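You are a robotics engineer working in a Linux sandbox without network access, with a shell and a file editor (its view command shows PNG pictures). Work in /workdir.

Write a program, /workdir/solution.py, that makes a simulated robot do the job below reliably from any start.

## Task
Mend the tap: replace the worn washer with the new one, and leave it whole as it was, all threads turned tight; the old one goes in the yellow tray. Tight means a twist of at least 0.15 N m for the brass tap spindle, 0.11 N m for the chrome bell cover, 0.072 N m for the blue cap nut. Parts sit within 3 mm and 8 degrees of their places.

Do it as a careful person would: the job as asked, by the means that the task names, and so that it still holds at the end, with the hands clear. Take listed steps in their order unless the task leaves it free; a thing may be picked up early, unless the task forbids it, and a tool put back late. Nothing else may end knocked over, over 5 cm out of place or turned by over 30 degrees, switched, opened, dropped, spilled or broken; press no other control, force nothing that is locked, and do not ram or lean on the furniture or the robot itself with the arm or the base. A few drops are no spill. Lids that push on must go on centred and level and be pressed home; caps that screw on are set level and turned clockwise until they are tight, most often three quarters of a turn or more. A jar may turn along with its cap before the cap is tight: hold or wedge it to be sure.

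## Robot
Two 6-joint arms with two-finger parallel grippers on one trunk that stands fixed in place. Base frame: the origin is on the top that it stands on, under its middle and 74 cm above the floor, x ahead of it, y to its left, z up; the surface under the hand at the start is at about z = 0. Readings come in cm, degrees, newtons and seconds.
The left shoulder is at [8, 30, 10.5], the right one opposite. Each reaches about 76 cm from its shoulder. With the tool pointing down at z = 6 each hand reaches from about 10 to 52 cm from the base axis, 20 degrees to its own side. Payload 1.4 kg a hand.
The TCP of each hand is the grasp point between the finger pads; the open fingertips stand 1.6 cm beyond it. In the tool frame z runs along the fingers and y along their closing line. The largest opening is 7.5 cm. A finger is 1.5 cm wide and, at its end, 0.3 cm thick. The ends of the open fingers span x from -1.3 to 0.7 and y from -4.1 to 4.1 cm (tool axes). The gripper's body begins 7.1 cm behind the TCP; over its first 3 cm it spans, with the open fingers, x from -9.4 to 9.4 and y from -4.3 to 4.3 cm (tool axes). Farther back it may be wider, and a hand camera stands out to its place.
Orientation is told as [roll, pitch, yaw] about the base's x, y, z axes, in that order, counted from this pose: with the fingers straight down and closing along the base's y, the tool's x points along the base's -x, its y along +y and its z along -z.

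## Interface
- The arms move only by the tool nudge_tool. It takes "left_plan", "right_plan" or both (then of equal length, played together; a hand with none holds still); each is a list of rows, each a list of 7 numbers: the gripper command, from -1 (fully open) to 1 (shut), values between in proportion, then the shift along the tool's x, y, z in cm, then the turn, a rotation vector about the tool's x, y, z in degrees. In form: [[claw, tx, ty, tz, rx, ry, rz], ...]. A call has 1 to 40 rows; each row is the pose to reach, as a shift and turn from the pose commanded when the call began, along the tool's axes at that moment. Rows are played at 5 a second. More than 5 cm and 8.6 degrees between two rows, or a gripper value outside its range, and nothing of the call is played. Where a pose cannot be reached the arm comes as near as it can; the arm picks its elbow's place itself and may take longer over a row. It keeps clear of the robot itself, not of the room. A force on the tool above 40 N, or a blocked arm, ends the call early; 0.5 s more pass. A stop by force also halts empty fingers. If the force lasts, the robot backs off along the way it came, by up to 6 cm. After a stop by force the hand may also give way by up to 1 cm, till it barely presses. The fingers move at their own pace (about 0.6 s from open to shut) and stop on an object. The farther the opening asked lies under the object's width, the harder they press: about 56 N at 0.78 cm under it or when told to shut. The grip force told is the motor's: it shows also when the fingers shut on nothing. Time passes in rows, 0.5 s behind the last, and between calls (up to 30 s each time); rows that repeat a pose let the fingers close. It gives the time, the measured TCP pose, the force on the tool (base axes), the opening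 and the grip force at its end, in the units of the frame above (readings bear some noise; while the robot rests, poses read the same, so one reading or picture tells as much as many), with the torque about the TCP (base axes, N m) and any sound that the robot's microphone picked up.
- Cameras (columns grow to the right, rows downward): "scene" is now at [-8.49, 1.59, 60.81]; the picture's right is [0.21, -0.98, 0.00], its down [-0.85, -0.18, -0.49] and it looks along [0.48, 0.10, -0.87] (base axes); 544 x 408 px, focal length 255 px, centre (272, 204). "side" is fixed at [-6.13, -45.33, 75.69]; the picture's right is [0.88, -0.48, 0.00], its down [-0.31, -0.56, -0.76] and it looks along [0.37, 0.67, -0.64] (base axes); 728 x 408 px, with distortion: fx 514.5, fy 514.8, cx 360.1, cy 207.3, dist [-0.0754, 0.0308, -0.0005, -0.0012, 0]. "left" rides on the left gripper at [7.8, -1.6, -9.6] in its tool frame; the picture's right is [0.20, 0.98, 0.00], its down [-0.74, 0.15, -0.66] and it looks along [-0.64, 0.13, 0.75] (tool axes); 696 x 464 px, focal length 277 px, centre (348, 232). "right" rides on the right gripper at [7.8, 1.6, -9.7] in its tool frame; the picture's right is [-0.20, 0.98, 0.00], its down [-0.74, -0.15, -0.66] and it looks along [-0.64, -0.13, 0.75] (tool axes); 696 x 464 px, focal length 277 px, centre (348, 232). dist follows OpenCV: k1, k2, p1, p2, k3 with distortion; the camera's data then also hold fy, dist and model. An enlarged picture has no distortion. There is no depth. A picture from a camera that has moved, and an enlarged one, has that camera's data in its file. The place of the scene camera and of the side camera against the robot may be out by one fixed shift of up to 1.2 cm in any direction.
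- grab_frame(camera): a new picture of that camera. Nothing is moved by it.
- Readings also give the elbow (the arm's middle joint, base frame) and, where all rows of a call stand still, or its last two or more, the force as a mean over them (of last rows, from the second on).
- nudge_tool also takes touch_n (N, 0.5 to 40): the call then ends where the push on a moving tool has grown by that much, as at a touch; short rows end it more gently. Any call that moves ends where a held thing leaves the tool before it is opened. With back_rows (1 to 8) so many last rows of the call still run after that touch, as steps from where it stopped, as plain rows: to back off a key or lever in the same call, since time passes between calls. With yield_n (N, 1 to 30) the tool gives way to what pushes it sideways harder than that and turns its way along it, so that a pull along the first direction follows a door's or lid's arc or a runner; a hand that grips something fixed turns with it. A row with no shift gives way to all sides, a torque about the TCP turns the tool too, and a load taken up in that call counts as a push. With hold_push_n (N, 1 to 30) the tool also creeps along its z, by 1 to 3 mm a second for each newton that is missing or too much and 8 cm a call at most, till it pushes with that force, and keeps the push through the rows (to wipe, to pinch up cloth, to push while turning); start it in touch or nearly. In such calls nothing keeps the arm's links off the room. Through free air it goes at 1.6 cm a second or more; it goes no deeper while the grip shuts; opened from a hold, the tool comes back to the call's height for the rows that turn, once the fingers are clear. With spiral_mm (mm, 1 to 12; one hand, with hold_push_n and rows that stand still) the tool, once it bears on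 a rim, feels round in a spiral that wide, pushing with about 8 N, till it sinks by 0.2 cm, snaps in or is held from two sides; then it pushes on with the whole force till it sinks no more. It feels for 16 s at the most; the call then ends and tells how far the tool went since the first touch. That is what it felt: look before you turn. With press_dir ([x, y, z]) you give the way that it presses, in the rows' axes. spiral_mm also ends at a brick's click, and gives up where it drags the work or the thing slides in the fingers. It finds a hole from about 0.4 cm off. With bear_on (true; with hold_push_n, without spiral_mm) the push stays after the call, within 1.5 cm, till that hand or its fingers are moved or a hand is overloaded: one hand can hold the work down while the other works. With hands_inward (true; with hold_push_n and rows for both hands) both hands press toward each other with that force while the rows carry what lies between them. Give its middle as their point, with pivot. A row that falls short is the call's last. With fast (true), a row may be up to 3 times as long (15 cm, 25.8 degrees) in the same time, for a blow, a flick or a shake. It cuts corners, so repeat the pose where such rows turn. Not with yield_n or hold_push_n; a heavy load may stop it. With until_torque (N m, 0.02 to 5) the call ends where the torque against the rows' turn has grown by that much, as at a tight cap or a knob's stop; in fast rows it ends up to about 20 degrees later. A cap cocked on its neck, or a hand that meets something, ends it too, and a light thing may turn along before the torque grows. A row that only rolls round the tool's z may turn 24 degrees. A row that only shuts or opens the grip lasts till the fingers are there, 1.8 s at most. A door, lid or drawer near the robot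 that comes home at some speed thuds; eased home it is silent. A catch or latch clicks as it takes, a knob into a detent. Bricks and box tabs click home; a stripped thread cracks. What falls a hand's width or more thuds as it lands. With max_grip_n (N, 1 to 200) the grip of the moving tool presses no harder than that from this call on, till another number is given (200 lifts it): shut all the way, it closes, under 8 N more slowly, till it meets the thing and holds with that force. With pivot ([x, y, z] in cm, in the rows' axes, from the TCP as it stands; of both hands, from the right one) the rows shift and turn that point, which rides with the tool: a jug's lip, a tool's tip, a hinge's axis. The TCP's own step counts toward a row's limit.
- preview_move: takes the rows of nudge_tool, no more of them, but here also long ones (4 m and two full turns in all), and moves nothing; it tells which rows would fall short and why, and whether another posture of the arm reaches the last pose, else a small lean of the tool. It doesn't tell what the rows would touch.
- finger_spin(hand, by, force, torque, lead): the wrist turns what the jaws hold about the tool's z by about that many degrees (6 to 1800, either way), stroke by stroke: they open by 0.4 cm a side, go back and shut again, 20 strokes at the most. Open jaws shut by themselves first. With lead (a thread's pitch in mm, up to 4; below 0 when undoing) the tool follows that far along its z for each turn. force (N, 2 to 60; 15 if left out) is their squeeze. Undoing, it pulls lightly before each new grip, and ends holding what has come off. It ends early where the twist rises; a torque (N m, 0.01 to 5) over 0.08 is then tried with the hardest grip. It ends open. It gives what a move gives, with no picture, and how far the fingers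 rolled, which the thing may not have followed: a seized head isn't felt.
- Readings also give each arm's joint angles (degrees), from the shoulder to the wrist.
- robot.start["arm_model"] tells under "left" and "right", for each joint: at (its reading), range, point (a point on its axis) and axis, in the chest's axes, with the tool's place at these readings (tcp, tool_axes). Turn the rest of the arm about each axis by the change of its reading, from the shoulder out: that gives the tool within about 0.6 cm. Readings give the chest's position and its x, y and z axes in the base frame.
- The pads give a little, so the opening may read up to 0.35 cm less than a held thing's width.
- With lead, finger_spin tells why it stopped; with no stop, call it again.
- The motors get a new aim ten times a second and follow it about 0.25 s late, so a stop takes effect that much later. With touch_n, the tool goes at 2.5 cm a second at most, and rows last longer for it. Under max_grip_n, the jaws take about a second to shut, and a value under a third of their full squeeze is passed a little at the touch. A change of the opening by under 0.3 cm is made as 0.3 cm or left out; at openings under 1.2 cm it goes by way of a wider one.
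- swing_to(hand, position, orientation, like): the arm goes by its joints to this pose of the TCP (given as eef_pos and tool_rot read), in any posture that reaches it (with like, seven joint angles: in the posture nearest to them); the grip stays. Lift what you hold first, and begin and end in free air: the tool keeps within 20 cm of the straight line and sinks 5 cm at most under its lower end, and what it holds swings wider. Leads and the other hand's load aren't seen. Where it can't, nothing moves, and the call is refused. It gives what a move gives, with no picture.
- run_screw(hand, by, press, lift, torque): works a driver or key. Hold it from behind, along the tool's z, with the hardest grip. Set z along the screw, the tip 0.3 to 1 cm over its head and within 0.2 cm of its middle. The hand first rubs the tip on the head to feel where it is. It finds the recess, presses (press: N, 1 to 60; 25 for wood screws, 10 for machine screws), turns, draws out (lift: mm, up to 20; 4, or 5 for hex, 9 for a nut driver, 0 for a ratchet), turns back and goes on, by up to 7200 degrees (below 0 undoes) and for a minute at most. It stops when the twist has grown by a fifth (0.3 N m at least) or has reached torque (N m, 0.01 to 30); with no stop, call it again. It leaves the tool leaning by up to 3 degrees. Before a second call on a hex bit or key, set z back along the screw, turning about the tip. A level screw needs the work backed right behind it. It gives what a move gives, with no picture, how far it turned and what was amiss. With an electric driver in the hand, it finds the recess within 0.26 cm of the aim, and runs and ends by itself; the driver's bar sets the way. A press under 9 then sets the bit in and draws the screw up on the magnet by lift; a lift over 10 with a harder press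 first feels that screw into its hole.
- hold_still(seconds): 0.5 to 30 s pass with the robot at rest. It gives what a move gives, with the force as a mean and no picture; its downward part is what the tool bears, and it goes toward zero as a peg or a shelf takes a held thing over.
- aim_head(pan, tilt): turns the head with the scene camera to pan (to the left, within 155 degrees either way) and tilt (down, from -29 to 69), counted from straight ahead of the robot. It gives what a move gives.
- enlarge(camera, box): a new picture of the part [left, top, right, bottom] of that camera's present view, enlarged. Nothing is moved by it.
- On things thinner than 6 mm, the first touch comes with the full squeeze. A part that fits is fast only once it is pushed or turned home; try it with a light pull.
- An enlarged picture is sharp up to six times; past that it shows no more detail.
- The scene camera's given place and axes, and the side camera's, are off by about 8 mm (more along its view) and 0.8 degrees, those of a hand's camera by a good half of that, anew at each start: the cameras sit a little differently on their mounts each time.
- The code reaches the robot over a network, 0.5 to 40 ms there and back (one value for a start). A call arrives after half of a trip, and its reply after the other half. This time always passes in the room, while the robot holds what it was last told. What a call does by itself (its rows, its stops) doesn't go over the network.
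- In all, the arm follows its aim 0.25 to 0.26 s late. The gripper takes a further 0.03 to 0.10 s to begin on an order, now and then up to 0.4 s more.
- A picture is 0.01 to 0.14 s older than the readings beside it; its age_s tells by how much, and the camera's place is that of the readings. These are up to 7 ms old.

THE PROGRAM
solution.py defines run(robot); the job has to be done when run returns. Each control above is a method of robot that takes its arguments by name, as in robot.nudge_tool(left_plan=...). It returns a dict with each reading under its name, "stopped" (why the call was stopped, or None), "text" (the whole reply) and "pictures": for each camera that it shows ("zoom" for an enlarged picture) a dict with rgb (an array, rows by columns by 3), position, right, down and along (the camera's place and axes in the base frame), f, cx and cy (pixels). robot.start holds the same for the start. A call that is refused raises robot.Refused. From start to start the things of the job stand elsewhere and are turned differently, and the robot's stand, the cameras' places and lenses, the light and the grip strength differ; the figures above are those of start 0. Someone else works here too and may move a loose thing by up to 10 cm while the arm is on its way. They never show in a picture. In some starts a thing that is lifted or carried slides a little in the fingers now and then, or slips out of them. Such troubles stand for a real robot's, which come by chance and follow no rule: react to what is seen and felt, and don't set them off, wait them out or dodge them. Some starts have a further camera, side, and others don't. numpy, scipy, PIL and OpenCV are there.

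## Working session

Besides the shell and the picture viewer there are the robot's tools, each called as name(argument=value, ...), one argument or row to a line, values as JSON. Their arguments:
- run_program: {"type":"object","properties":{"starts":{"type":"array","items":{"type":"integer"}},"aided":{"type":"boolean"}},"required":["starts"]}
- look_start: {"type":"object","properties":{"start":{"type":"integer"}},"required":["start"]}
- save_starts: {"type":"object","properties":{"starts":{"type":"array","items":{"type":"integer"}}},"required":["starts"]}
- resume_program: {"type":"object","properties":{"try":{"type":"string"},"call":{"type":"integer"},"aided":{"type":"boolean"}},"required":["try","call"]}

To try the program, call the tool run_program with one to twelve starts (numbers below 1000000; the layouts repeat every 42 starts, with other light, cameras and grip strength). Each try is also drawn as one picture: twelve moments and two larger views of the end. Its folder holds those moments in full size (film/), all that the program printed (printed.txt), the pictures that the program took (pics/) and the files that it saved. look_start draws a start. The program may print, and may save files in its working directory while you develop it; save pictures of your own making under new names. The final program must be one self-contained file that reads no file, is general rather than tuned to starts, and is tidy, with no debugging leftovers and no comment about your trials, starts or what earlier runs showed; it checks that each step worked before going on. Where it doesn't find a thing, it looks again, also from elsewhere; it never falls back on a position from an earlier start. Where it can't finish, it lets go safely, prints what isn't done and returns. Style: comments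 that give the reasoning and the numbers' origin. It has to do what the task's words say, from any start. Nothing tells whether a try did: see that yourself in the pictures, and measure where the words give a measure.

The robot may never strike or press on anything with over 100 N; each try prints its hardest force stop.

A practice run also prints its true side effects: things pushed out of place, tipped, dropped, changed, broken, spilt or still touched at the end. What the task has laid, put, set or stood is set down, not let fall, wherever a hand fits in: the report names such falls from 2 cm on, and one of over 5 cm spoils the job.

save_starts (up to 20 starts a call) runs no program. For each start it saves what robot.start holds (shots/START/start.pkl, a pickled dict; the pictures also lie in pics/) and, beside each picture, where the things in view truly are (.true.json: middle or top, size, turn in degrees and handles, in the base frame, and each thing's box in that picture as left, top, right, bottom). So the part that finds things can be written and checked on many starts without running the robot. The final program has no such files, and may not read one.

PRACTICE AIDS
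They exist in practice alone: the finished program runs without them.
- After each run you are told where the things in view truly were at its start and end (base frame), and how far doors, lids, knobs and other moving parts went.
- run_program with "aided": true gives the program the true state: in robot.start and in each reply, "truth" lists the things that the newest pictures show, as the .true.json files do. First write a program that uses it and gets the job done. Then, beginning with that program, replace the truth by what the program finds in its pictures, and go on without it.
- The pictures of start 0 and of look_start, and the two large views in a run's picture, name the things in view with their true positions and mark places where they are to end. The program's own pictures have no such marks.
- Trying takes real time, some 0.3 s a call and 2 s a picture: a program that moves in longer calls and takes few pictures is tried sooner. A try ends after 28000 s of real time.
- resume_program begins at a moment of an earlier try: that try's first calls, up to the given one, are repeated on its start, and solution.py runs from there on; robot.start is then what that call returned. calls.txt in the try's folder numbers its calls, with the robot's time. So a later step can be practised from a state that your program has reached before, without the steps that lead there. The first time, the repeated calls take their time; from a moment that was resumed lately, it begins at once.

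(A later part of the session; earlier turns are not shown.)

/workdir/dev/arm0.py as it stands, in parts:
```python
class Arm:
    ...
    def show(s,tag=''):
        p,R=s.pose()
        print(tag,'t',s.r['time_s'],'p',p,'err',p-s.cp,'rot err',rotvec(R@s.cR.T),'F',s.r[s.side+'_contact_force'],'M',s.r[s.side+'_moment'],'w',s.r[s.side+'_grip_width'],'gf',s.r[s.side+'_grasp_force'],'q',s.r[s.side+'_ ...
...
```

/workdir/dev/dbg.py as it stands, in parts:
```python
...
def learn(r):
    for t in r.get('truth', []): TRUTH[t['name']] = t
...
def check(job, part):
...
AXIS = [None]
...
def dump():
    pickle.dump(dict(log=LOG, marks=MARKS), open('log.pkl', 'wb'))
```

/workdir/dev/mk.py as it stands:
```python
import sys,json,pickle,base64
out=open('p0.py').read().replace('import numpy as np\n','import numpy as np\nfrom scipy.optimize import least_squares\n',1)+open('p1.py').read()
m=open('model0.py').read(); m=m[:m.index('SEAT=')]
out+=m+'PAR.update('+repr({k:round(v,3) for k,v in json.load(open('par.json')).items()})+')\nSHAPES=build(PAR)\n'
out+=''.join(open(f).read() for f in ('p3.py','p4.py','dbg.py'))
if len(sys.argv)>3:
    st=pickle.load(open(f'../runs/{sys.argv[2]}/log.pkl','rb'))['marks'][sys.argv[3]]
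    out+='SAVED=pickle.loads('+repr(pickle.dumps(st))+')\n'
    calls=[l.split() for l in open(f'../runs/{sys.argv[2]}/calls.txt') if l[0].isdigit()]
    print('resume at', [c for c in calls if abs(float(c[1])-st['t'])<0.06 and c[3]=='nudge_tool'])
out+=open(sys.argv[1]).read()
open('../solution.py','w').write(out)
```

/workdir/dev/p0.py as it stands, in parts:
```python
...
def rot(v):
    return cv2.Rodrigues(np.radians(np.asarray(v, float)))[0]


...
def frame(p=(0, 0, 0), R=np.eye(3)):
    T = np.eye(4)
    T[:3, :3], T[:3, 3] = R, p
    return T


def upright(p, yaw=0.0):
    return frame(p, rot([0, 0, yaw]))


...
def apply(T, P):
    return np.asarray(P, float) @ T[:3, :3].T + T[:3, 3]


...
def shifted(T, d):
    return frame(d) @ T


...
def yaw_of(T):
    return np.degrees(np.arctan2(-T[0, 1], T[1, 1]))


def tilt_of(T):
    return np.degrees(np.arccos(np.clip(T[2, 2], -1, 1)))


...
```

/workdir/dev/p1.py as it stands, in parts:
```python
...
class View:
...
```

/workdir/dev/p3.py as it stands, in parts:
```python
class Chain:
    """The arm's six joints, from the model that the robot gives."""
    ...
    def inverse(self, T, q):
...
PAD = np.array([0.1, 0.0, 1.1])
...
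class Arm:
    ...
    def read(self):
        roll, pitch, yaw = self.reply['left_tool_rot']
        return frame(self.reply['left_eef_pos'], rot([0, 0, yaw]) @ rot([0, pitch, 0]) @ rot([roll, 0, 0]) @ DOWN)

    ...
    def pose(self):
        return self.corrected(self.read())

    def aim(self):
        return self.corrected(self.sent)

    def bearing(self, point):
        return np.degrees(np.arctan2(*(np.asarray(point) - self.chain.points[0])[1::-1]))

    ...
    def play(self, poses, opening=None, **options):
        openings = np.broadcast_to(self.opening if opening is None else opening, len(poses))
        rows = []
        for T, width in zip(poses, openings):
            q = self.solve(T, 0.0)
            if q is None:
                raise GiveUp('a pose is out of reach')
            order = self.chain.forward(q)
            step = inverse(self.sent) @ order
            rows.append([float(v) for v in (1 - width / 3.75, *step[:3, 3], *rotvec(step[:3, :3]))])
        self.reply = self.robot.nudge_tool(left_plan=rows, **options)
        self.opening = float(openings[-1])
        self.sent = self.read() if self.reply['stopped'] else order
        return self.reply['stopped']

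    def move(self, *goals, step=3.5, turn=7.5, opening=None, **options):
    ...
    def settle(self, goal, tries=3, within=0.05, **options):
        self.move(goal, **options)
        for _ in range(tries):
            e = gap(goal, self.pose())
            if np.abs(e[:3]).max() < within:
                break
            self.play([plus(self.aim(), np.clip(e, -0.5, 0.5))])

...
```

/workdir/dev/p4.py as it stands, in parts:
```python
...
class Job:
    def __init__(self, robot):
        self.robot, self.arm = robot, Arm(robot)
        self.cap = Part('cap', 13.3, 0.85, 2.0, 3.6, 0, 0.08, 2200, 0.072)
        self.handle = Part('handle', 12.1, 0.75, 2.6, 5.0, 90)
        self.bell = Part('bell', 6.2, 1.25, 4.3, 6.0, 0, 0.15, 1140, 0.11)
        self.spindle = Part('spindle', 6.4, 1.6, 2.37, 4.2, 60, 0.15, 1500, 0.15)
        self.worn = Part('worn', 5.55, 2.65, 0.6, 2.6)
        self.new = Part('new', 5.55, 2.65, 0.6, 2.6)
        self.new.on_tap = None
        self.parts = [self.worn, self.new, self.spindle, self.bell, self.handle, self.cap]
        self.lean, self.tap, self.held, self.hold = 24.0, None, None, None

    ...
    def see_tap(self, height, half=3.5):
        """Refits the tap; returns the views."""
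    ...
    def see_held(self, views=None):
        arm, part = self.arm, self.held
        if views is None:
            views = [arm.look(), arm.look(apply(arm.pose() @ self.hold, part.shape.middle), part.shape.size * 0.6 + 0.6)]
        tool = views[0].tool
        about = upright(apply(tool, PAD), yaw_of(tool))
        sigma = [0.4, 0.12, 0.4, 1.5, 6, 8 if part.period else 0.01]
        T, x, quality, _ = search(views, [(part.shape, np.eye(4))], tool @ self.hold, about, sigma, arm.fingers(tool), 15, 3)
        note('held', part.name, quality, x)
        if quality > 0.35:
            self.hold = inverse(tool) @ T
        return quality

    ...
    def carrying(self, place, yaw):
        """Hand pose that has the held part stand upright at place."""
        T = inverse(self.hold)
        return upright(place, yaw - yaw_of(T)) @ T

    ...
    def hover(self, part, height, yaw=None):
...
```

View /workdir/v/a.png

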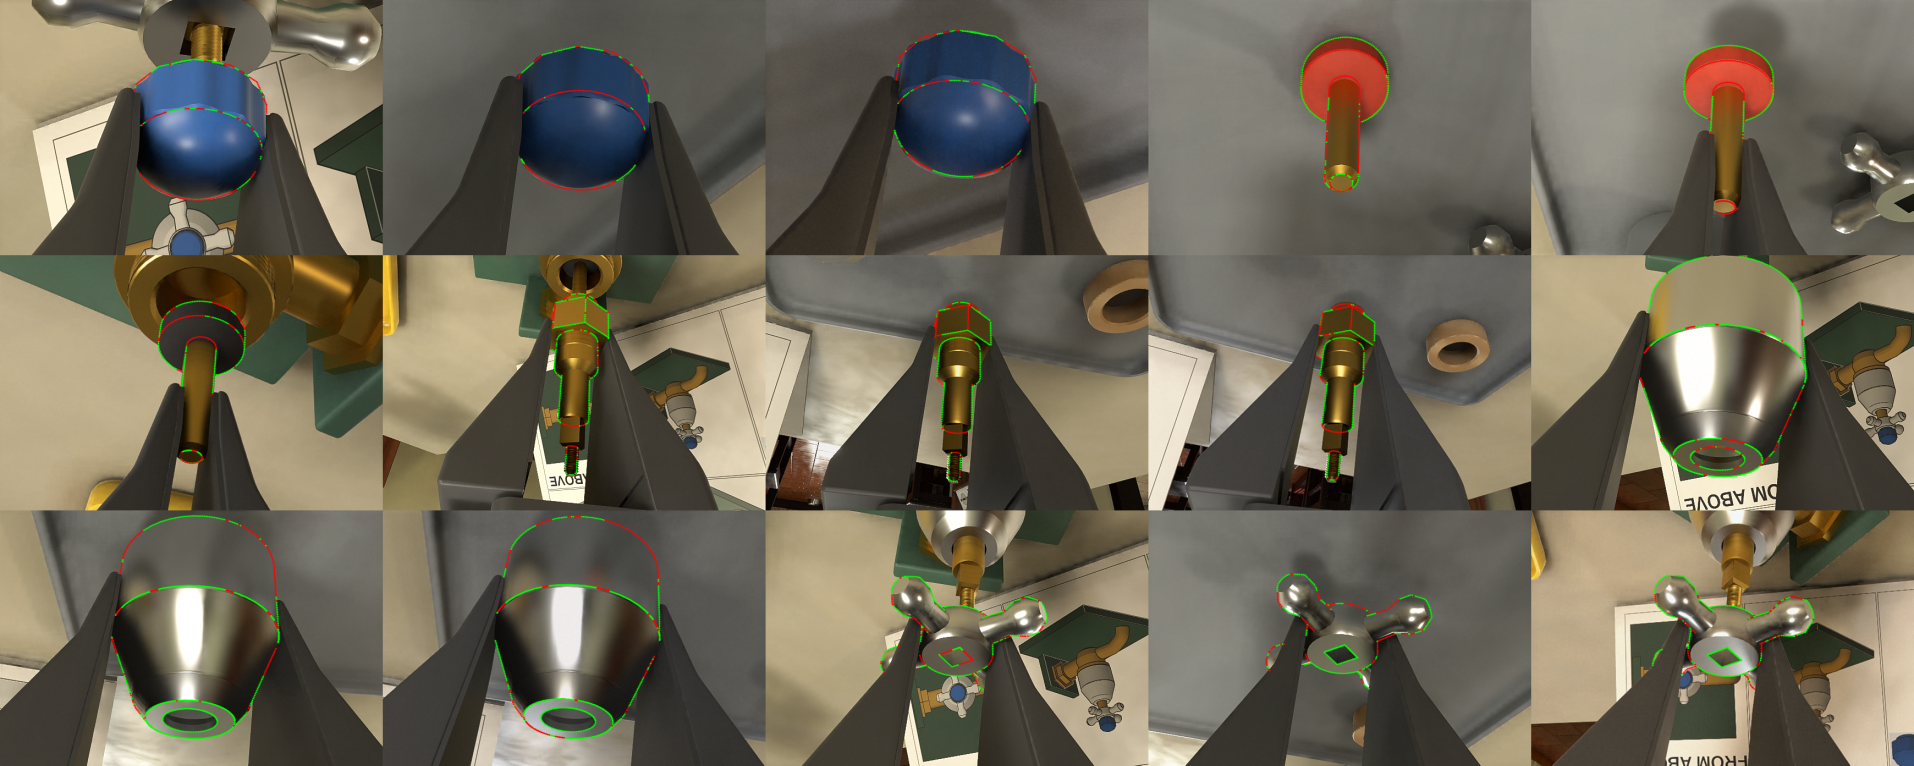

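```bash
cd /workdir/dev && cp par2.json par.json
cat >> dbg.py <<'E'
def restore(robot):
    S = SAVED
    def init(self, robot):
        self.robot, self.reply = robot, robot.start
        self.chain = Chain.__new__(Chain); vars(self.chain).update(S['chain']); vars(self).update(S['arm'])
        self.lens = View(dict(rgb=np.zeros((464, 696, 3), np.uint8), f=276.8, cx=348, cy=232), np.eye(4))
    Arm.__init__ = init
    job = Job(robot); NOW[0] = job.arm; AXIS[0] = S['axis']
    job.lean, job.tap, job.hold = S['lean'], S['tap'], S['hold']
    for p in job.parts:
        p.on_tap, p.pose = S['parts'][p.name]
        if p.name == S['held']: job.held = p
    vars(job).update(S.get('more', {}))
    learn(robot.start); learn(robot.grab_frame(camera='scene')); COUNT[0] += 1
    return job
def bottom(job):
    """held part's foot in the tap's frame turned to the bearing"""
    P = job.arm.pose() @ job.hold
    R = rot([0, 0, -job.arm.bearing(job.tap[:3, 3])]) @ rot([0, 0, yaw_of(job.tap)])
    return R @ apply(inverse(job.tap), P[:3, 3])
E
python3 - <<'E'
s=open('p4.py').read()
s=s.replace("sigma = [0.4, 0.12, 0.4, 1.5, 6, 8 if part.period else 0.01]","sigma = [0.4, 0.12, 0.4, 1.0, 1.5, 8 if part.period else 0.01]")
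s=s.replace("0.85, 2.0, 3.6, 0, 0.08","0.85, 2.0, 3.6, 30, 0.08")
open('p4.py','w').write(s)
s=open('p3.py').read()
s=s.replace("        self.opening = float(openings[-1])","        if self.reply['stopped']: note('STOP', self.reply['stopped'])\n        self.opening = float(openings[-1])")
open('p3.py','w').write(s)
E
cat > r2.py <<'E'
def run(robot):
    job = restore(robot); arm = job.arm
    try:
        part = job.new
        job.hold = job.hold @ frame([0,0,2.65], rot([0,0,0])) @ frame([0,0,-2.65])
        b = arm.bearing(job.tap[:3, 3]); Rb = rot([0, 0, b])
        about = upright(apply(arm.pose(), PAD), b)
        P = arm.pose() @ job.hold
        job.hold = inverse(arm.pose()) @ about @ frame(R=rot([0, -3, 0])) @ inverse(about) @ P
        job.hover(part, 7.6)
        for dx, dy in [(0, 0), (.1, 0), (.2, 0), (.3, 0), (-.1, 0), (-.2, 0), (-.3, 0), (0, .1), (0, .2), (0, .3), (0, -.1), (0, -.2), (0, -.3), (0, 0)]:
            goal = job.carrying(apply(job.tap, [0, 0, 7.35]) + Rb @ [dx, dy, 0], b)
            arm.move(shifted(goal, 0.4 * Z)); arm.settle(goal)
            job.see_held(job.see_tap(8.0)); before = bottom(job)
            arm.move(shifted(arm.aim(), -1.0 * Z), step=0.3)
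            note('TRY', dx, dy, before, bottom(job), arm.reply['left_contact_force'])
            arm.move(shifted(arm.aim(), 1.2 * Z))
        check(job, part)
    except GiveUp as e:
        note('GAVE UP', e)
    finally:
        dump()
E
cat >> dbg.py <<'E'
import builtins
_FILE = open('out.txt', 'w')
def note(*a):
    line = ' '.join(str(x) for x in [f"{NOW[0].reply['time_s']:6.1f}", *[round(float(x), 2) if isinstance(x, (float, np.floating)) else x for x in a]])
    _FILE.write(line + '\n'); _FILE.flush()
    if a[0] in ('TRY', 'GAVE UP', 'STOP', 'DONE', 'OUT'): print(line[:200])
E
python3 mk.py r2.py 013_start4 'hover new'
```

```text
resume at [['231', '369.6', 's', 'nudge_tool']]
```

resume_program(
  try="runs/013_start4",
  call=231,
  aided=true,
)

```text
start 4: the program ran to its end; ended at 461 s after 130 calls; force stops 0; side effects: canilla new is still touched; picture: runs/014_start4/film.png
truly, at the start (base frame, cm): tap in its holder middle [36.2, 3.8, 3.6], turned -130.0 degrees; new washer middle [26.4, 30.1, 2.2], turned -78.0 degrees; chrome cross handle middle [36.3, 3.7, 12.7], turned -130.0 degrees; chrome bell cover middle [36.3, 3.7, 8.6], turned -130.0 degrees; blue cap nut middle [36.3, 3.7, 14.2], turned -130.0 degrees; canilla scrap top [30.8, -16.0, 0.4], turned -54.0 degrees; grey parts tray middle [32.2, 36.5, 0.9], turned -78.0 degrees; yellow tray middle [30.8, -16.0, 0.9], turned -54.0 degrees; tap leaflet middle [58.5, 9.5, 13.3], turned -90.0 degrees
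truly, at the end (base frame, cm): tap in its holder middle [36.2, 3.8, 3.6], turned -130.0 degrees; new washer middle [36.3, 3.7, 9.0], turned -121.0 degrees; chrome cross handle middle [31.3, 37.3, 1.1], turned -28.0 degrees; chrome bell cover middle [37.7, 31.5, 2.9], turned -28.0 degrees; blue cap nut middle [24.2, 41.5, 1.4], turned 8.0 degrees; worn washer middle [30.9, -15.5, 2.1], turned -150.0 degrees; canilla scrap top [30.8, -16.0, 0.4], turned -54.0 degrees; yellow tray middle [30.8, -16.0, 0.9], turned -54.0 degrees; tap leaflet middle [58.5, 9.5, 13.3], turned -90.0 degrees; grey parts tray middle [32.2, 36.6, 0.9], turned -78.0 degrees
 380.9 TRY 0 0 [0.05 0.03 7.35] [0.01 0.05 6.44] [0.7, 0.0, 0.4]
 386.0 TRY 0.1 0 [0.08 0.07 7.29] [0.02 0.05 6.27] [0.7, -1.6, 0.7]
 391.2 TRY 0.2 0 [ 0.25 -0.03  7.32] [ 0.21 -0.08  7.04] [0.7, -0.7, 5.5]
 397.7 TRY 0.3 0 [0.31 0.02 7.28] [0.37 0.11 7.2 ] [1.1, -1.6, 4.6]
 404.3 TRY -0.1 0 [-0.07  0.06  7.38] [0.   0.07 6.67] [1.2, -0.3, 1.1]
 409.5 TRY -0.2 0 [-0.21  0.05  7.26] [-0.18  0.07  6.34] [-0.3, -0.8, 0.9]
 416.0 TRY -0.3 0 [-0.31 -0.1   7.34] [-0.12 -0.1   7.02] [2.5, -1.9, 2.9]
 422.6 TRY 0 0.1 [ 0.05 -0.01  7.3 ] [ 0.06 -0.01  6.97] [0.4, -0.5, 4.1]
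 429.2 TRY 0 0.2 [0.04 0.23 7.3 ] [0.03 0.16 7.06] [1.3, -0.5, 3.8]
 435.8 TRY 0 0.3 [0.08 0.37 7.37] [0.02 0.33 7.08] [1.4, -1.9, 4.5]
 442.3 TRY 0 -0.1 [-0.01 -0.09  7.39] [ 0.09 -0.19  7.  ] [1.7, -1.2, 3.0]
 447.5 TRY 0 -0.2 [-0.12 -0.09  7.34] [-0.17 -0.07  6.43] [1.5, -0.7, 0.2]
 454.1 TRY 0 -0.3 [-0.02 -0.3   7.2 ] [-0.02 -0.3   7.13] [0.6, -0.8, 4.4]
 459.9 TRY 0 0 [0.04 0.02 7.41] [0.06 0.08 6.49] [-0.1, 0.2, -0.1]
```

```bash
cd /workdir/dev && python3 - <<'E'
s=open('r2.py').read()
i=s.index("        for dx, dy in"); j=s.index("        check(job, part)")
s=s[:i]+'''        for push in (0.3, 0.55):
          for dx, dy in [(.15, 0), (.3, 0), (-.35, 0), (0, .2), (0, .35), (0, -.2), (0, -.35), (.2, .2)]:
            goal = job.carrying(apply(job.tap, [0, 0, 7.35]) + Rb @ [dx, dy, 0], b)
            arm.move(shifted(goal, 0.4 * Z)); arm.settle(goal)
            job.see_held(job.see_tap(8.0)); before = bottom(job)
            low = shifted(arm.aim(), -(0.25 + push) * Z)
            arm.move(low, step=0.3); zs = [bottom(job)[2]]
            for r in (0.2, 0.35, 0.5, 0.6):
                a = np.radians(np.arange(8) * 60)
                arm.play([shifted(low, [r * np.cos(t), r * np.sin(t), 0]) for t in a] + [low])
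                zs.append(bottom(job)[2])
                if zs[-1] < 6.9: break
            arm.move(shifted(low, -0.5 * Z))
            note('TRY', push, dx, dy, before, np.array(zs), bottom(job), tilt_of(arm.pose() @ job.hold))
            arm.move(shifted(arm.aim(), 1.5 * Z))
'''+s[j:]
open('r2.py','w').write(s)
E
python3 mk.py r2.py 013_start4 'hover new'
```

```text
resume at [['231', '369.6', 's', 'nudge_tool']]
```

resume_program(
  try="runs/013_start4",
  call=231,
  aided=true,
)

```text
start 4: the program ran to its end; ended at 608 s after 219 calls; force stops 0; side effects: canilla new is still touched; picture: runs/015_start4/film.png
truly, at the start (base frame, cm): tap in its holder middle [36.2, 3.8, 3.6], turned -130.0 degrees; new washer middle [26.4, 30.1, 2.2], turned -78.0 degrees; chrome cross handle middle [36.3, 3.7, 12.7], turned -130.0 degrees; chrome bell cover middle [36.3, 3.7, 8.6], turned -130.0 degrees; blue cap nut middle [36.3, 3.7, 14.2], turned -130.0 degrees; canilla scrap top [30.8, -16.0, 0.4], turned -54.0 degrees; grey parts tray middle [32.2, 36.5, 0.9], turned -78.0 degrees; yellow tray middle [30.8, -16.0, 0.9], turned -54.0 degrees; tap leaflet middle [58.5, 9.5, 13.3], turned -90.0 degrees
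truly, at the end (base frame, cm): tap in its holder middle [36.2, 3.8, 3.6], turned -130.0 degrees; new washer middle [36.5, 3.5, 9.4], turned -121.0 degrees; chrome cross handle middle [31.3, 37.3, 1.1], turned -28.0 degrees; brass tap spindle middle [41.7, 37.3, 4.3], turned -138.0 degrees; chrome bell cover middle [37.7, 31.5, 2.9], turned -28.0 degrees; blue cap nut middle [24.2, 41.5, 1.4], turned 8.0 degrees; worn washer middle [30.9, -15.5, 2.1], turned -150.0 degrees; canilla scrap top [30.8, -16.0, 0.4], turned -54.0 degrees; yellow tray middle [30.8, -16.0, 0.9], turned -54.0 degrees; tap leaflet middle [58.5, 9.5, 13.3], turned -90.0 degrees; grey parts tray middle [32.2, 36.6, 0.9], turned -78.0 degrees
 393.7 TRY 0.3 0.15 0 [ 0.11 -0.01  7.28] [7.2  7.22 7.2  7.2  7.19] [0.43 0.09 7.17] 1.28
 410.0 TRY 0.3 0.3 0 [0.35 0.08 7.4 ] [7.2  7.21 7.2  7.22 7.22] [ 0.42 -0.04  7.2 ] 0.96
 419.7 TRY 0.3 -0.35 0 [-0.34  0.05  7.27] [6.9  6.86] [-0.15  0.06  6.53] 0.36
 429.2 TRY 0.3 0 0.2 [0.01 0.06 7.38] [7.13 6.89] [ 0.07 -0.01  6.41] 0.17
 445.8 TRY 0.3 0 0.35 [-0.05  0.39  7.22] [7.21 7.19 7.18 7.2  6.66] [-0.1   0.22  6.22] 0.96
 460.8 TRY 0.3 0 -0.2 [-0.03 -0.21  7.33] [7.06 7.04 7.03 7.03 6.57] [-0.06 -0.03  6.11] 0.25
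 475.8 TRY 0.3 0 -0.35 [ 0.   -0.36  7.38] [7.21 7.21 7.26 7.22 7.19] [ 0.14 -0.42  7.17] 0.6
 492.1 TRY 0.3 0.2 0.2 [0.2  0.05 7.27] [7.14 7.1  7.1  7.11 6.63] [-0.03  0.04  6.17] 1.19
 505.0 TRY 0.55 0.15 0 [0.1  0.17 7.27] [7.11 7.01 6.92 6.59] [-0.    0.12  6.17] 0.25
 521.6 TRY 0.55 0.3 0 [0.23 0.02 7.23] [7.17 7.11 7.11 7.09 7.06] [ 0.09 -0.05  7.02] 0.05
 529.8 TRY 0.55 -0.35 0 [-0.36 -0.04  7.32] [6.74 6.73] [-0.2   0.06  6.41] 0.52
 541.8 TRY 0.55 0 0.2 [-0.06  0.18  7.27] [7.06 7.01 6.39] [-0.03  0.02  5.92] 0.55
 557.0 TRY 0.55 0 0.35 [0.05 0.45 7.27] [7.09 7.08 7.08 7.08 7.06] [0.06 0.5  7.06] 0.6
 573.5 TRY 0.55 0 -0.2 [ 0.21 -0.19  7.4 ] [7.17 7.16 7.17 7.15 7.17] [ 0.51 -0.14  7.16] 1.48
 590.1 TRY 0.55 0 -0.35 [-0.05 -0.35  7.29] [7.2  7.2  7.2  7.19 7.18] [ 0.09 -0.33  7.16] 0.78
 606.7 TRY 0.55 0.2 0.2 [0.1  0.11 7.17] [7.11 7.09 7.07 7.02 6.93] [ 0.05 -0.08  6.67] 0.31
```

```bash
cd /workdir; ls dev runs; wc -l dev/*.py
```

```text
dev:
arm0.py
b2.py
b3.py
b4.py
base.py
bundle.py
dbg.py
e1.py
e2.py
e3.py
e4.py
e5.py
e6.py
e7.py
he.pkl
k1.py
k2.py
kin.pkl
mk.py
model0.py
mont.py
ov.py
p0.py
p1.py
p3.py
p4.py
par.json
par2.json
r1.py
r2.py
reach.py
rect.py
show.py
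t1.py
t2.py
t3.py
vis.py
wb.py
x0.pkl

runs:
004_start5
005_start7
006_start7
007_start7
008_start7
009_start7
010_start7
011_start7
012_start1
012_start11
012_start13
012_start16
012_start26
012_start34
012_start4
012_start9
013_start11
013_start13
013_start4
013_start9
014_start4
015_start4
   63 dev/arm0.py
   25 dev/b2.py
   28 dev/b3.py
   29 dev/b4.py
   28 dev/base.py
   43 dev/bundle.py
   77 dev/dbg.py
   22 dev/e1.py
   23 dev/e2.py
   28 dev/e3.py
   55 dev/e4.py
   33 dev/e5.py
   61 dev/e6.py
   25 dev/e7.py
   10 dev/k1.py
    7 dev/k2.py
   12 dev/mk.py
   60 dev/model0.py
   11 dev/mont.py
   23 dev/ov.py
   67 dev/p0.py
  235 dev/p1.py
  148 dev/p3.py
  255 dev/p4.py
   28 dev/r1.py
   30 dev/r2.py
   16 dev/reach.py
   10 dev/rect.py
   31 dev/show.py
   27 dev/t1.py
   14 dev/t2.py
   10 dev/t3.py
  224 dev/vis.py
   13 dev/wb.py
 1771 total
```

```bash
cd /workdir/dev; cat p0.py p1.py
```

```text
import cv2
import numpy as np

Z = np.array([0.0, 0.0, 1.0])
DOWN = np.diag([-1.0, 1.0, -1.0])


def rot(v):
    return cv2.Rodrigues(np.radians(np.asarray(v, float)))[0]


def rotvec(R):
    v = 0.5 * np.array([R[2, 1] - R[1, 2], R[0, 2] - R[2, 0], R[1, 0] - R[0, 1]])
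    return unit(v) * np.degrees(np.arctan2(np.linalg.norm(v), 0.5 * (np.trace(R) - 1)))


def frame(p=(0, 0, 0), R=np.eye(3)):
    T = np.eye(4)
    T[:3, :3], T[:3, 3] = R, p
    return T


def upright(p, yaw=0.0):
    return frame(p, rot([0, 0, yaw]))


def inverse(T):
    return frame(-T[:3, :3].T @ T[:3, 3], T[:3, :3].T)


def apply(T, P):
    return np.asarray(P, float) @ T[:3, :3].T + T[:3, 3]


def unit(v):
    return v / np.maximum(np.linalg.norm(v, axis=-1, keepdims=True), 1e-12)


def shifted(T, d):
    return frame(d) @ T


def gap(A, B):
    """Shift and turn that take pose B to pose A, in base axes."""
    return np.r_[A[:3, 3] - B[:3, 3], rotvec(A[:3, :3] @ B[:3, :3].T)]


def plus(T, d):
    return frame(T[:3, 3] + d[:3], rot(d[3:]) @ T[:3, :3])


def yaw_of(T):
    return np.degrees(np.arctan2(-T[0, 1], T[1, 1]))


def tilt_of(T):
    return np.degrees(np.arccos(np.clip(T[2, 2], -1, 1)))


def wrap(angle, period=360.0):
    return (angle + period / 2) % period - period / 2


def ramp(x, low, high):
    return np.clip((x - low) / (high - low), 0, 1)


def lathe(profile, sides=40, turn=0.0):
    a = np.radians(turn + np.arange(sides) * 360.0 / sides)
    return np.array([np.c_[r * np.cos(a), r * np.sin(a), np.full(sides, z)] for r, z in profile])
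def block(x0, x1, y0, y1, z0, z1):
    return np.array([[[x0, y0, z], [x1, y0, z], [x1, y1, z], [x0, y1, z]] for z in (z0, z1)], float)

def oblong(x0, x1, y0, y1, z, corner):
    a = np.radians(np.add.outer([180, 270, 0, 90], [0, 30, 60, 90]))
    middles = np.array([[x0 + corner, y0 + corner], [x1 - corner, y0 + corner], [x1 - corner, y1 - corner], [x0 + corner, y1 - corner]])
    return np.c_[(middles[:, :1] + corner * np.cos(a)).ravel(), (middles[:, 1:] + corner * np.sin(a)).ravel(), np.full(16, z)]
def slab(x0, x1, y0, y1, z0, z1, r):
    steps = ((0.6 * r, z0), (0, z0 + 0.6 * r), (0, z1 - 0.6 * r), (0.6 * r, z1))
    return np.array([oblong(x0 + d, x1 - d, y0 + d, y1 - d, z, r - d) for d, z in steps])
def circle(colour, r, z): return colour, lathe([(r, z - 0.001), (r, z + 0.001)], 48), 'mark'

class Shape:
    def __init__(self, pieces):
        rows, self.hulls = [], []
        for colour, V, *flags in pieces:
            nxt = np.roll(V, -1, axis=1)
            side = unit(np.cross(nxt[1:] - V[:-1], V[1:] - nxt[:-1]))
            caps = [unit(np.cross(V[k] - V[k].mean(0), nxt[k] - V[k].mean(0)).sum(0)) for k in (0, -1)]
            faces = np.concatenate([np.tile(-caps[0], (1, V.shape[1], 1)), side, np.tile(caps[1], (1, V.shape[1], 1))])
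            for a, b, n1, n2 in ((V, nxt, faces[:-1], faces[1:]), (V[:-1], V[1:], np.roll(side, 1, axis=1), side)):
                e = np.concatenate([a, b, n1, n2], axis=2).reshape(-1, 12)
                rows.append(np.c_[e, np.tile([COLOURS.index(colour), 'mark' in flags, 'round' in flags], (len(e), 1))])
            if 'mark' in flags: continue
            for k in range(len(V) - 1):
                ends = [unit(np.cross(V[j] - V[j].mean(0), nxt[j] - V[j].mean(0)).sum(0)) for j in (k, k + 1)]
                n = np.vstack([side[k], -ends[0], ends[1]])
                pts = V[k:k + 2].reshape(-1, 3)
                mid = pts.mean(0)
                self.hulls.append((n, (pts @ n.T).max(0), mid, np.linalg.norm(pts - mid, axis=1).max()))
        e = np.vstack(rows)
        self.a, self.b, self.n1, self.n2 = e[:, 0:3], e[:, 3:6], e[:, 6:9], e[:, 9:12]
        self.height = self.a[:, 2].max()
        self.middle, self.size = self.height / 2 * Z, np.ptp(self.a, axis=0).max()
        self.colour, self.mark = e[:, 12].astype(int), e[:, 13] > 0
        self.sharp = ((self.n1 * self.n2).sum(1) < np.cos(np.radians(32))) & (e[:, 14] == 0)

    def hides(self, eye, P, slack=0.04):
        ray = eye - P
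        length = np.linalg.norm(ray, axis=1)
        ray = ray / length[:, None]
        hidden = np.zeros(len(P), bool)
        for n, d, mid, radius in self.hulls:
            off = mid - P
            near = np.flatnonzero(~hidden & (np.linalg.norm(np.cross(off, ray), axis=1) < radius))
            if len(near) == 0: continue
            rate, room = ray[near] @ n.T, d - 0.004 - P[near] @ n.T
            t = room / np.where(np.abs(rate) < 1e-9, 1e-9, rate)
            enter = np.maximum(np.where(rate < 0, t, -np.inf).max(1), 0)
            leave = np.minimum(np.where(rate >= 0, t, np.inf).min(1), length[near])
            hidden[near] = (leave > enter) & (leave > slack)
        return hidden

    def edges(self, eye, spacing):
        """spacing: angle between samples seen from the eye"""
        view = eye - self.a
        f1, f2 = (self.n1 * view).sum(1) > 0, (self.n2 * view).sum(1) > 0
        pick = np.flatnonzero((f1 != f2) | (f1 & f2 & self.sharp))
        a, b = self.a[pick], self.b[pick]
        seen = np.linalg.norm(unit(a - eye) - unit(b - eye), axis=1) / spacing
        ends = np.cumsum(seen)
        marks = np.arange(0.5, ends[-1])
        k = np.searchsorted(ends, marks)
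        t = 1 - (ends[k] - marks) / seen[k]
        i = pick[k]
        outline = (f1 != f2)[i] & ~self.mark[i]
        return a[k] + (b - a)[k] * t[:, None], unit(b - a)[k], (self.n1 + self.n2)[i], outline, self.colour[i], i, t

COLOURS = ['green', 'brass', 'blue', 'red', 'yellow', 'dark', 'chrome', 'grey']

def camera_pose(picture):
    u, _, vt = np.linalg.svd(np.array([picture[k] for k in ('right', 'down', 'along')], float).T)
    return frame(picture['position'], u @ vt)

class View:
    def __init__(self, picture, pose=None):
        self.rgb = np.asarray(picture['rgb'])
        self.f, self.centre = picture['f'], np.array([picture['cx'], picture['cy']]) - 0.5
        self.pose = camera_pose(picture) if pose is None else pose
        self.smooth = cv2.GaussianBlur(self.rgb.astype(np.float32), (0, 0), 0.7)
    def project(self, P):
        X = apply(inverse(self.pose), P)
        return X[..., :2] / np.maximum(X[..., 2:], 0.5) * self.f + self.centre
    def box(self, point, half):
        size = np.array(self.rgb.shape[1::-1])
        share = np.clip(2 * half * self.f / max(apply(inverse(self.pose), point)[2], 1.0) / size[1], 1 / 6, 1)
        corner = np.clip(self.project(point) - size * share / 2, 0, size * (1 - share))
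        return [int(v) for v in (*corner, *(corner + size * share))]
    def colours(self, uv):
        uv = np.ascontiguousarray(uv, np.float32)
        return cv2.remap(self.smooth, uv[..., 0], uv[..., 1], cv2.INTER_LINEAR, borderMode=cv2.BORDER_REPLICATE)
    def holds(self, uv, margin=2):
        h, w = self.rgb.shape[:2]
        return (uv[..., 0] > margin) & (uv[..., 0] < w - 1 - margin) & (uv[..., 1] > margin) & (uv[..., 1] < h - 1 - margin)


def likeness(rgb, colour):
    logs = np.log(rgb + 8.0)
    rg, gb = logs[..., 0] - logs[..., 1], logs[..., 1] - logs[..., 2]
    if colour == 'green': return ramp(rg, -0.03, -0.17) * ramp(gb, -0.12, 0.03)
    if colour in ('brass', 'yellow'): return ramp(gb, 0.42, 0.75) * ramp(rg, 0.95, 0.7)
    if colour == 'blue': return ramp(gb, -0.05, -0.25)
    if colour == 'red': return ramp(rg, 0.65, 0.95) * ramp(gb, 0.9, 0.6)
    if colour == 'dark': return ramp(logs[..., 1], 5.2, 4.4) * ramp(np.abs(rg - 0.05), 0.3, 0.15) * ramp(gb, 0.4, 0.2)
    if colour == 'grey': return ramp(gb - 0.3 * rg, 0.14, 0.06) * ramp(gb, -0.25, -0.15) * ramp(rg, -0.15, -0.08)
    return np.ones_like(rg)

class Samples:
    """Visible edge points of a group of shapes."""
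    def __init__(self, view, group, T, others, step):
        eye = view.pose[:3, 3]
        placed = [(s, T @ local) for s, local in group]
        cols = []
        for n, (shape, W) in enumerate(placed):
            P, along, out, outline, colour, i, t = shape.edges(apply(inverse(W), eye), step / view.f)
            P, along, out = apply(W, P), along @ W[:3, :3].T, out @ W[:3, :3].T
            cols.append(np.c_[P, along, out, outline, colour, i, t, np.full(len(P), n)])
        c = np.vstack(cols)
        c = c[view.holds(view.project(c[:, :3])) & ((c[:, :3] - eye) @ view.pose[:3, 2] > 2)]
        for shape, W in placed + list(others):
            c = c[~shape.hides(apply(inverse(W), eye), apply(inverse(W), c[:, :3]))]
        P = c[:, :3]
        uv = view.project(P)
        tangent = unit(view.project(P + 0.01 * c[:, 3:6]) - uv)
        normal = np.c_[tangent[:, 1], -tangent[:, 0]]
        normal *= np.where(((view.project(P + 0.01 * c[:, 6:9]) - uv) * normal).sum(1) < 0, -1, 1)[:, None]
        self.view, self.local, self.normal = view, apply(inverse(T), P), normal
        self.outline, self.colour = c[:, 9] > 0, c[:, 10].astype(int)
        self.ident = c[:, 11:14]

    def strength(self, uv, reach, width):
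        s = np.arange(-reach - 3 * width, reach + 3 * width + 1)
        rgb = self.view.colours(uv[:, None] + s[None, :, None] * self.normal[:, None])
        soft = np.sqrt(rgb + 10.0)
        def means(x, n):
            c = np.cumsum(x, axis=1); k = np.arange(3 * width, 3 * width + 2 * reach + 1)
            c = np.concatenate([np.zeros_like(c[:, :1]), c], axis=1)
            return (c[:, k] - c[:, k - n]) / n, (c[:, k + n + 1] - c[:, k + 1]) / n
        a, b = means(soft, width)
        step = np.linalg.norm(a - b, axis=2)
        step = step / (step + 1.2)
        like = np.ones(rgb.shape[:2], np.float32)
        for k in np.unique(self.colour):
            like[self.colour == k] = likeness(rgb[self.colour == k], COLOURS[k])
        inside, outside = means(like, 3 * width)
        coloured = step * (0.1 + 0.5 * inside + 0.9 * np.maximum(inside - outside, 0))
        return np.where(self.outline[:, None], coloured, 0.5 * step * (0.2 + 0.8 * np.minimum(inside, outside)))

    def match(self, T, reach):
        uv = self.view.project(apply(T, self.local))
        score = self.strength(uv, reach, 1 if reach < 10 else 2)
        s = np.arange(-reach, reach + 1)
        peak = (score[:, 1:-1] >= score[:, :-2]) & (score[:, 1:-1] >= score[:, 2:])
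        k = np.argmax(peak * score[:, 1:-1] * np.exp(-0.5 * (s[1:-1] / (0.8 * reach)) ** 2), axis=1) + 1
        n = np.arange(len(k))
        lo, mid, hi = score[n, k - 1], score[n, k], score[n, k + 1]
        offset = s[k] + np.clip(0.5 * (hi - lo) / np.maximum(2 * mid - lo - hi, 1e-6), -0.5, 0.5)
        self.target = uv + offset[:, None] * self.normal
        self.weight = peak[n, k - 1] * np.maximum(mid - 0.1, 0) ** 2 * self.view.holds(self.target)

    def error(self, T):
        return ((self.view.project(apply(T, self.local)) - self.target) * self.normal).sum(-1)

def moved(T, about, x):
    return about @ frame(x[:3], rot(x[3:])) @ inverse(about) @ T

def fit(views, group, T0, about, sigma, others=(), start=None, reaches=(12, 8, 5, 3, 3), step=4):
    sigma = np.asarray(sigma, float)
    x = np.zeros(6) if start is None else np.array(start, float)
    for reach in reaches:
        sets = [Samples(v, group, moved(T0, about, x), others, step) for v in views]
        sets = [s for s in sets if len(s.local) > 5]
        if not sets: return T0, x, 0.0, []
        for s in sets: s.match(moved(T0, about, x), reach)
        weight = np.concatenate([s.weight for s in sets])
        error = lambda y: np.concatenate([s.error(moved(T0, about, y)) for s in sets])
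        e0, x0 = error(x), x.copy()
        J = np.stack([(error(x + d) - e0) / 0.01 for d in 0.01 * np.eye(6)], axis=1)
        for scale in np.geomspace(0.6 * reach, 0.2 * reach, 6):
            e = e0 + J @ (x - x0)
            w = weight / (1 + (e / scale) ** 2) ** 2 / (2 * scale) ** 2
            H = J.T @ (J * w[:, None]) + np.diag(sigma ** -2.0)
            x = x - np.linalg.solve(H, J.T @ (w * e) + x / sigma ** 2)
    quality = np.mean((np.abs(error(x)) < 1.2) & (weight > 0.01))
    return moved(T0, about, x), x, quality, sets

def shifts(samples, T, span, count):
    """Likeliest shifts in the picture (px) of the outline at T, best first."""
    view, apart = samples.view, 3
    pad = span + apart + 2
    uv = view.project(apply(T, samples.local))
    total = np.zeros((2 * span + 1, 2 * span + 1), np.float32)
    def padded(image, blur):
        image = cv2.GaussianBlur(image.astype(np.float32), (0, 0), blur)
        return cv2.copyMakeBorder(image, pad, pad, pad, pad, cv2.BORDER_REPLICATE)
    def window(image, at):
        u, v = np.round(at).astype(int) + pad
        return image[v - span:v + span + 1, u - span:u + span + 1]
    for k in np.unique(samples.colour[samples.outline]):
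        mine = np.flatnonzero(samples.outline & (samples.colour == k))
        if COLOURS[k] == 'chrome':
            down, right = np.gradient(padded(np.sqrt(view.smooth.mean(2)), 1.0))
            for i in mine:
                n, a, b = samples.normal[i], window(right, uv[i]), window(down, uv[i])
                across = np.abs(a * n[0] + b * n[1])
                total += across ** 2 / (a * a + b * b + 0.01) / np.sqrt(len(mine)) * 0.5
        else:
            like = padded(likeness(view.smooth, COLOURS[k]), 2.0)
            for i in mine:
                step = apart * samples.normal[i]
                total += (window(like, uv[i] - step) - window(like, uv[i] + step)) / np.sqrt(len(mine))
    total = cv2.GaussianBlur(total, (0, 0), 1.0)
    peaks = np.argwhere((total == cv2.dilate(total, np.ones((9, 9)))) & (total > 0.5 * total.max()))
    peaks = peaks[np.argsort(-total[tuple(peaks.T)])[:count]]
    return peaks[:, ::-1] - span

def search(views, group, T0, about, sigma, others=(), span=70, count=4):
    sigma = np.asarray(sigma, float)
    samples = Samples(views[0], group, T0, others, 4)
    if len(samples.local) < 6: return T0, np.zeros(6), 0.0, []
    middle = samples.local.mean(0)
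    spot = lambda x: views[0].project(apply(moved(T0, about, x), middle))
    J = np.stack([(spot(d) - spot(0 * d)) / 0.01 for d in 0.01 * np.eye(6)], axis=1) * sigma
    best = (T0, np.zeros(6), 0.0, [])
    for shift in shifts(samples, T0, span, count):
        x = np.zeros(6)
        for _ in range(2):
            x = x + sigma * (np.linalg.pinv(J) @ (spot(0 * x) + shift - spot(x)))
        tried = fit(views[:1], group, T0, about, sigma, others, x, (16, 12, 8, 5, 3))
        if tried[2] > best[2]: best = tried
    if best[2] == 0: return best
    return fit(views, group, T0, about, sigma, others, best[1], (8, 5, 3, 3))
```

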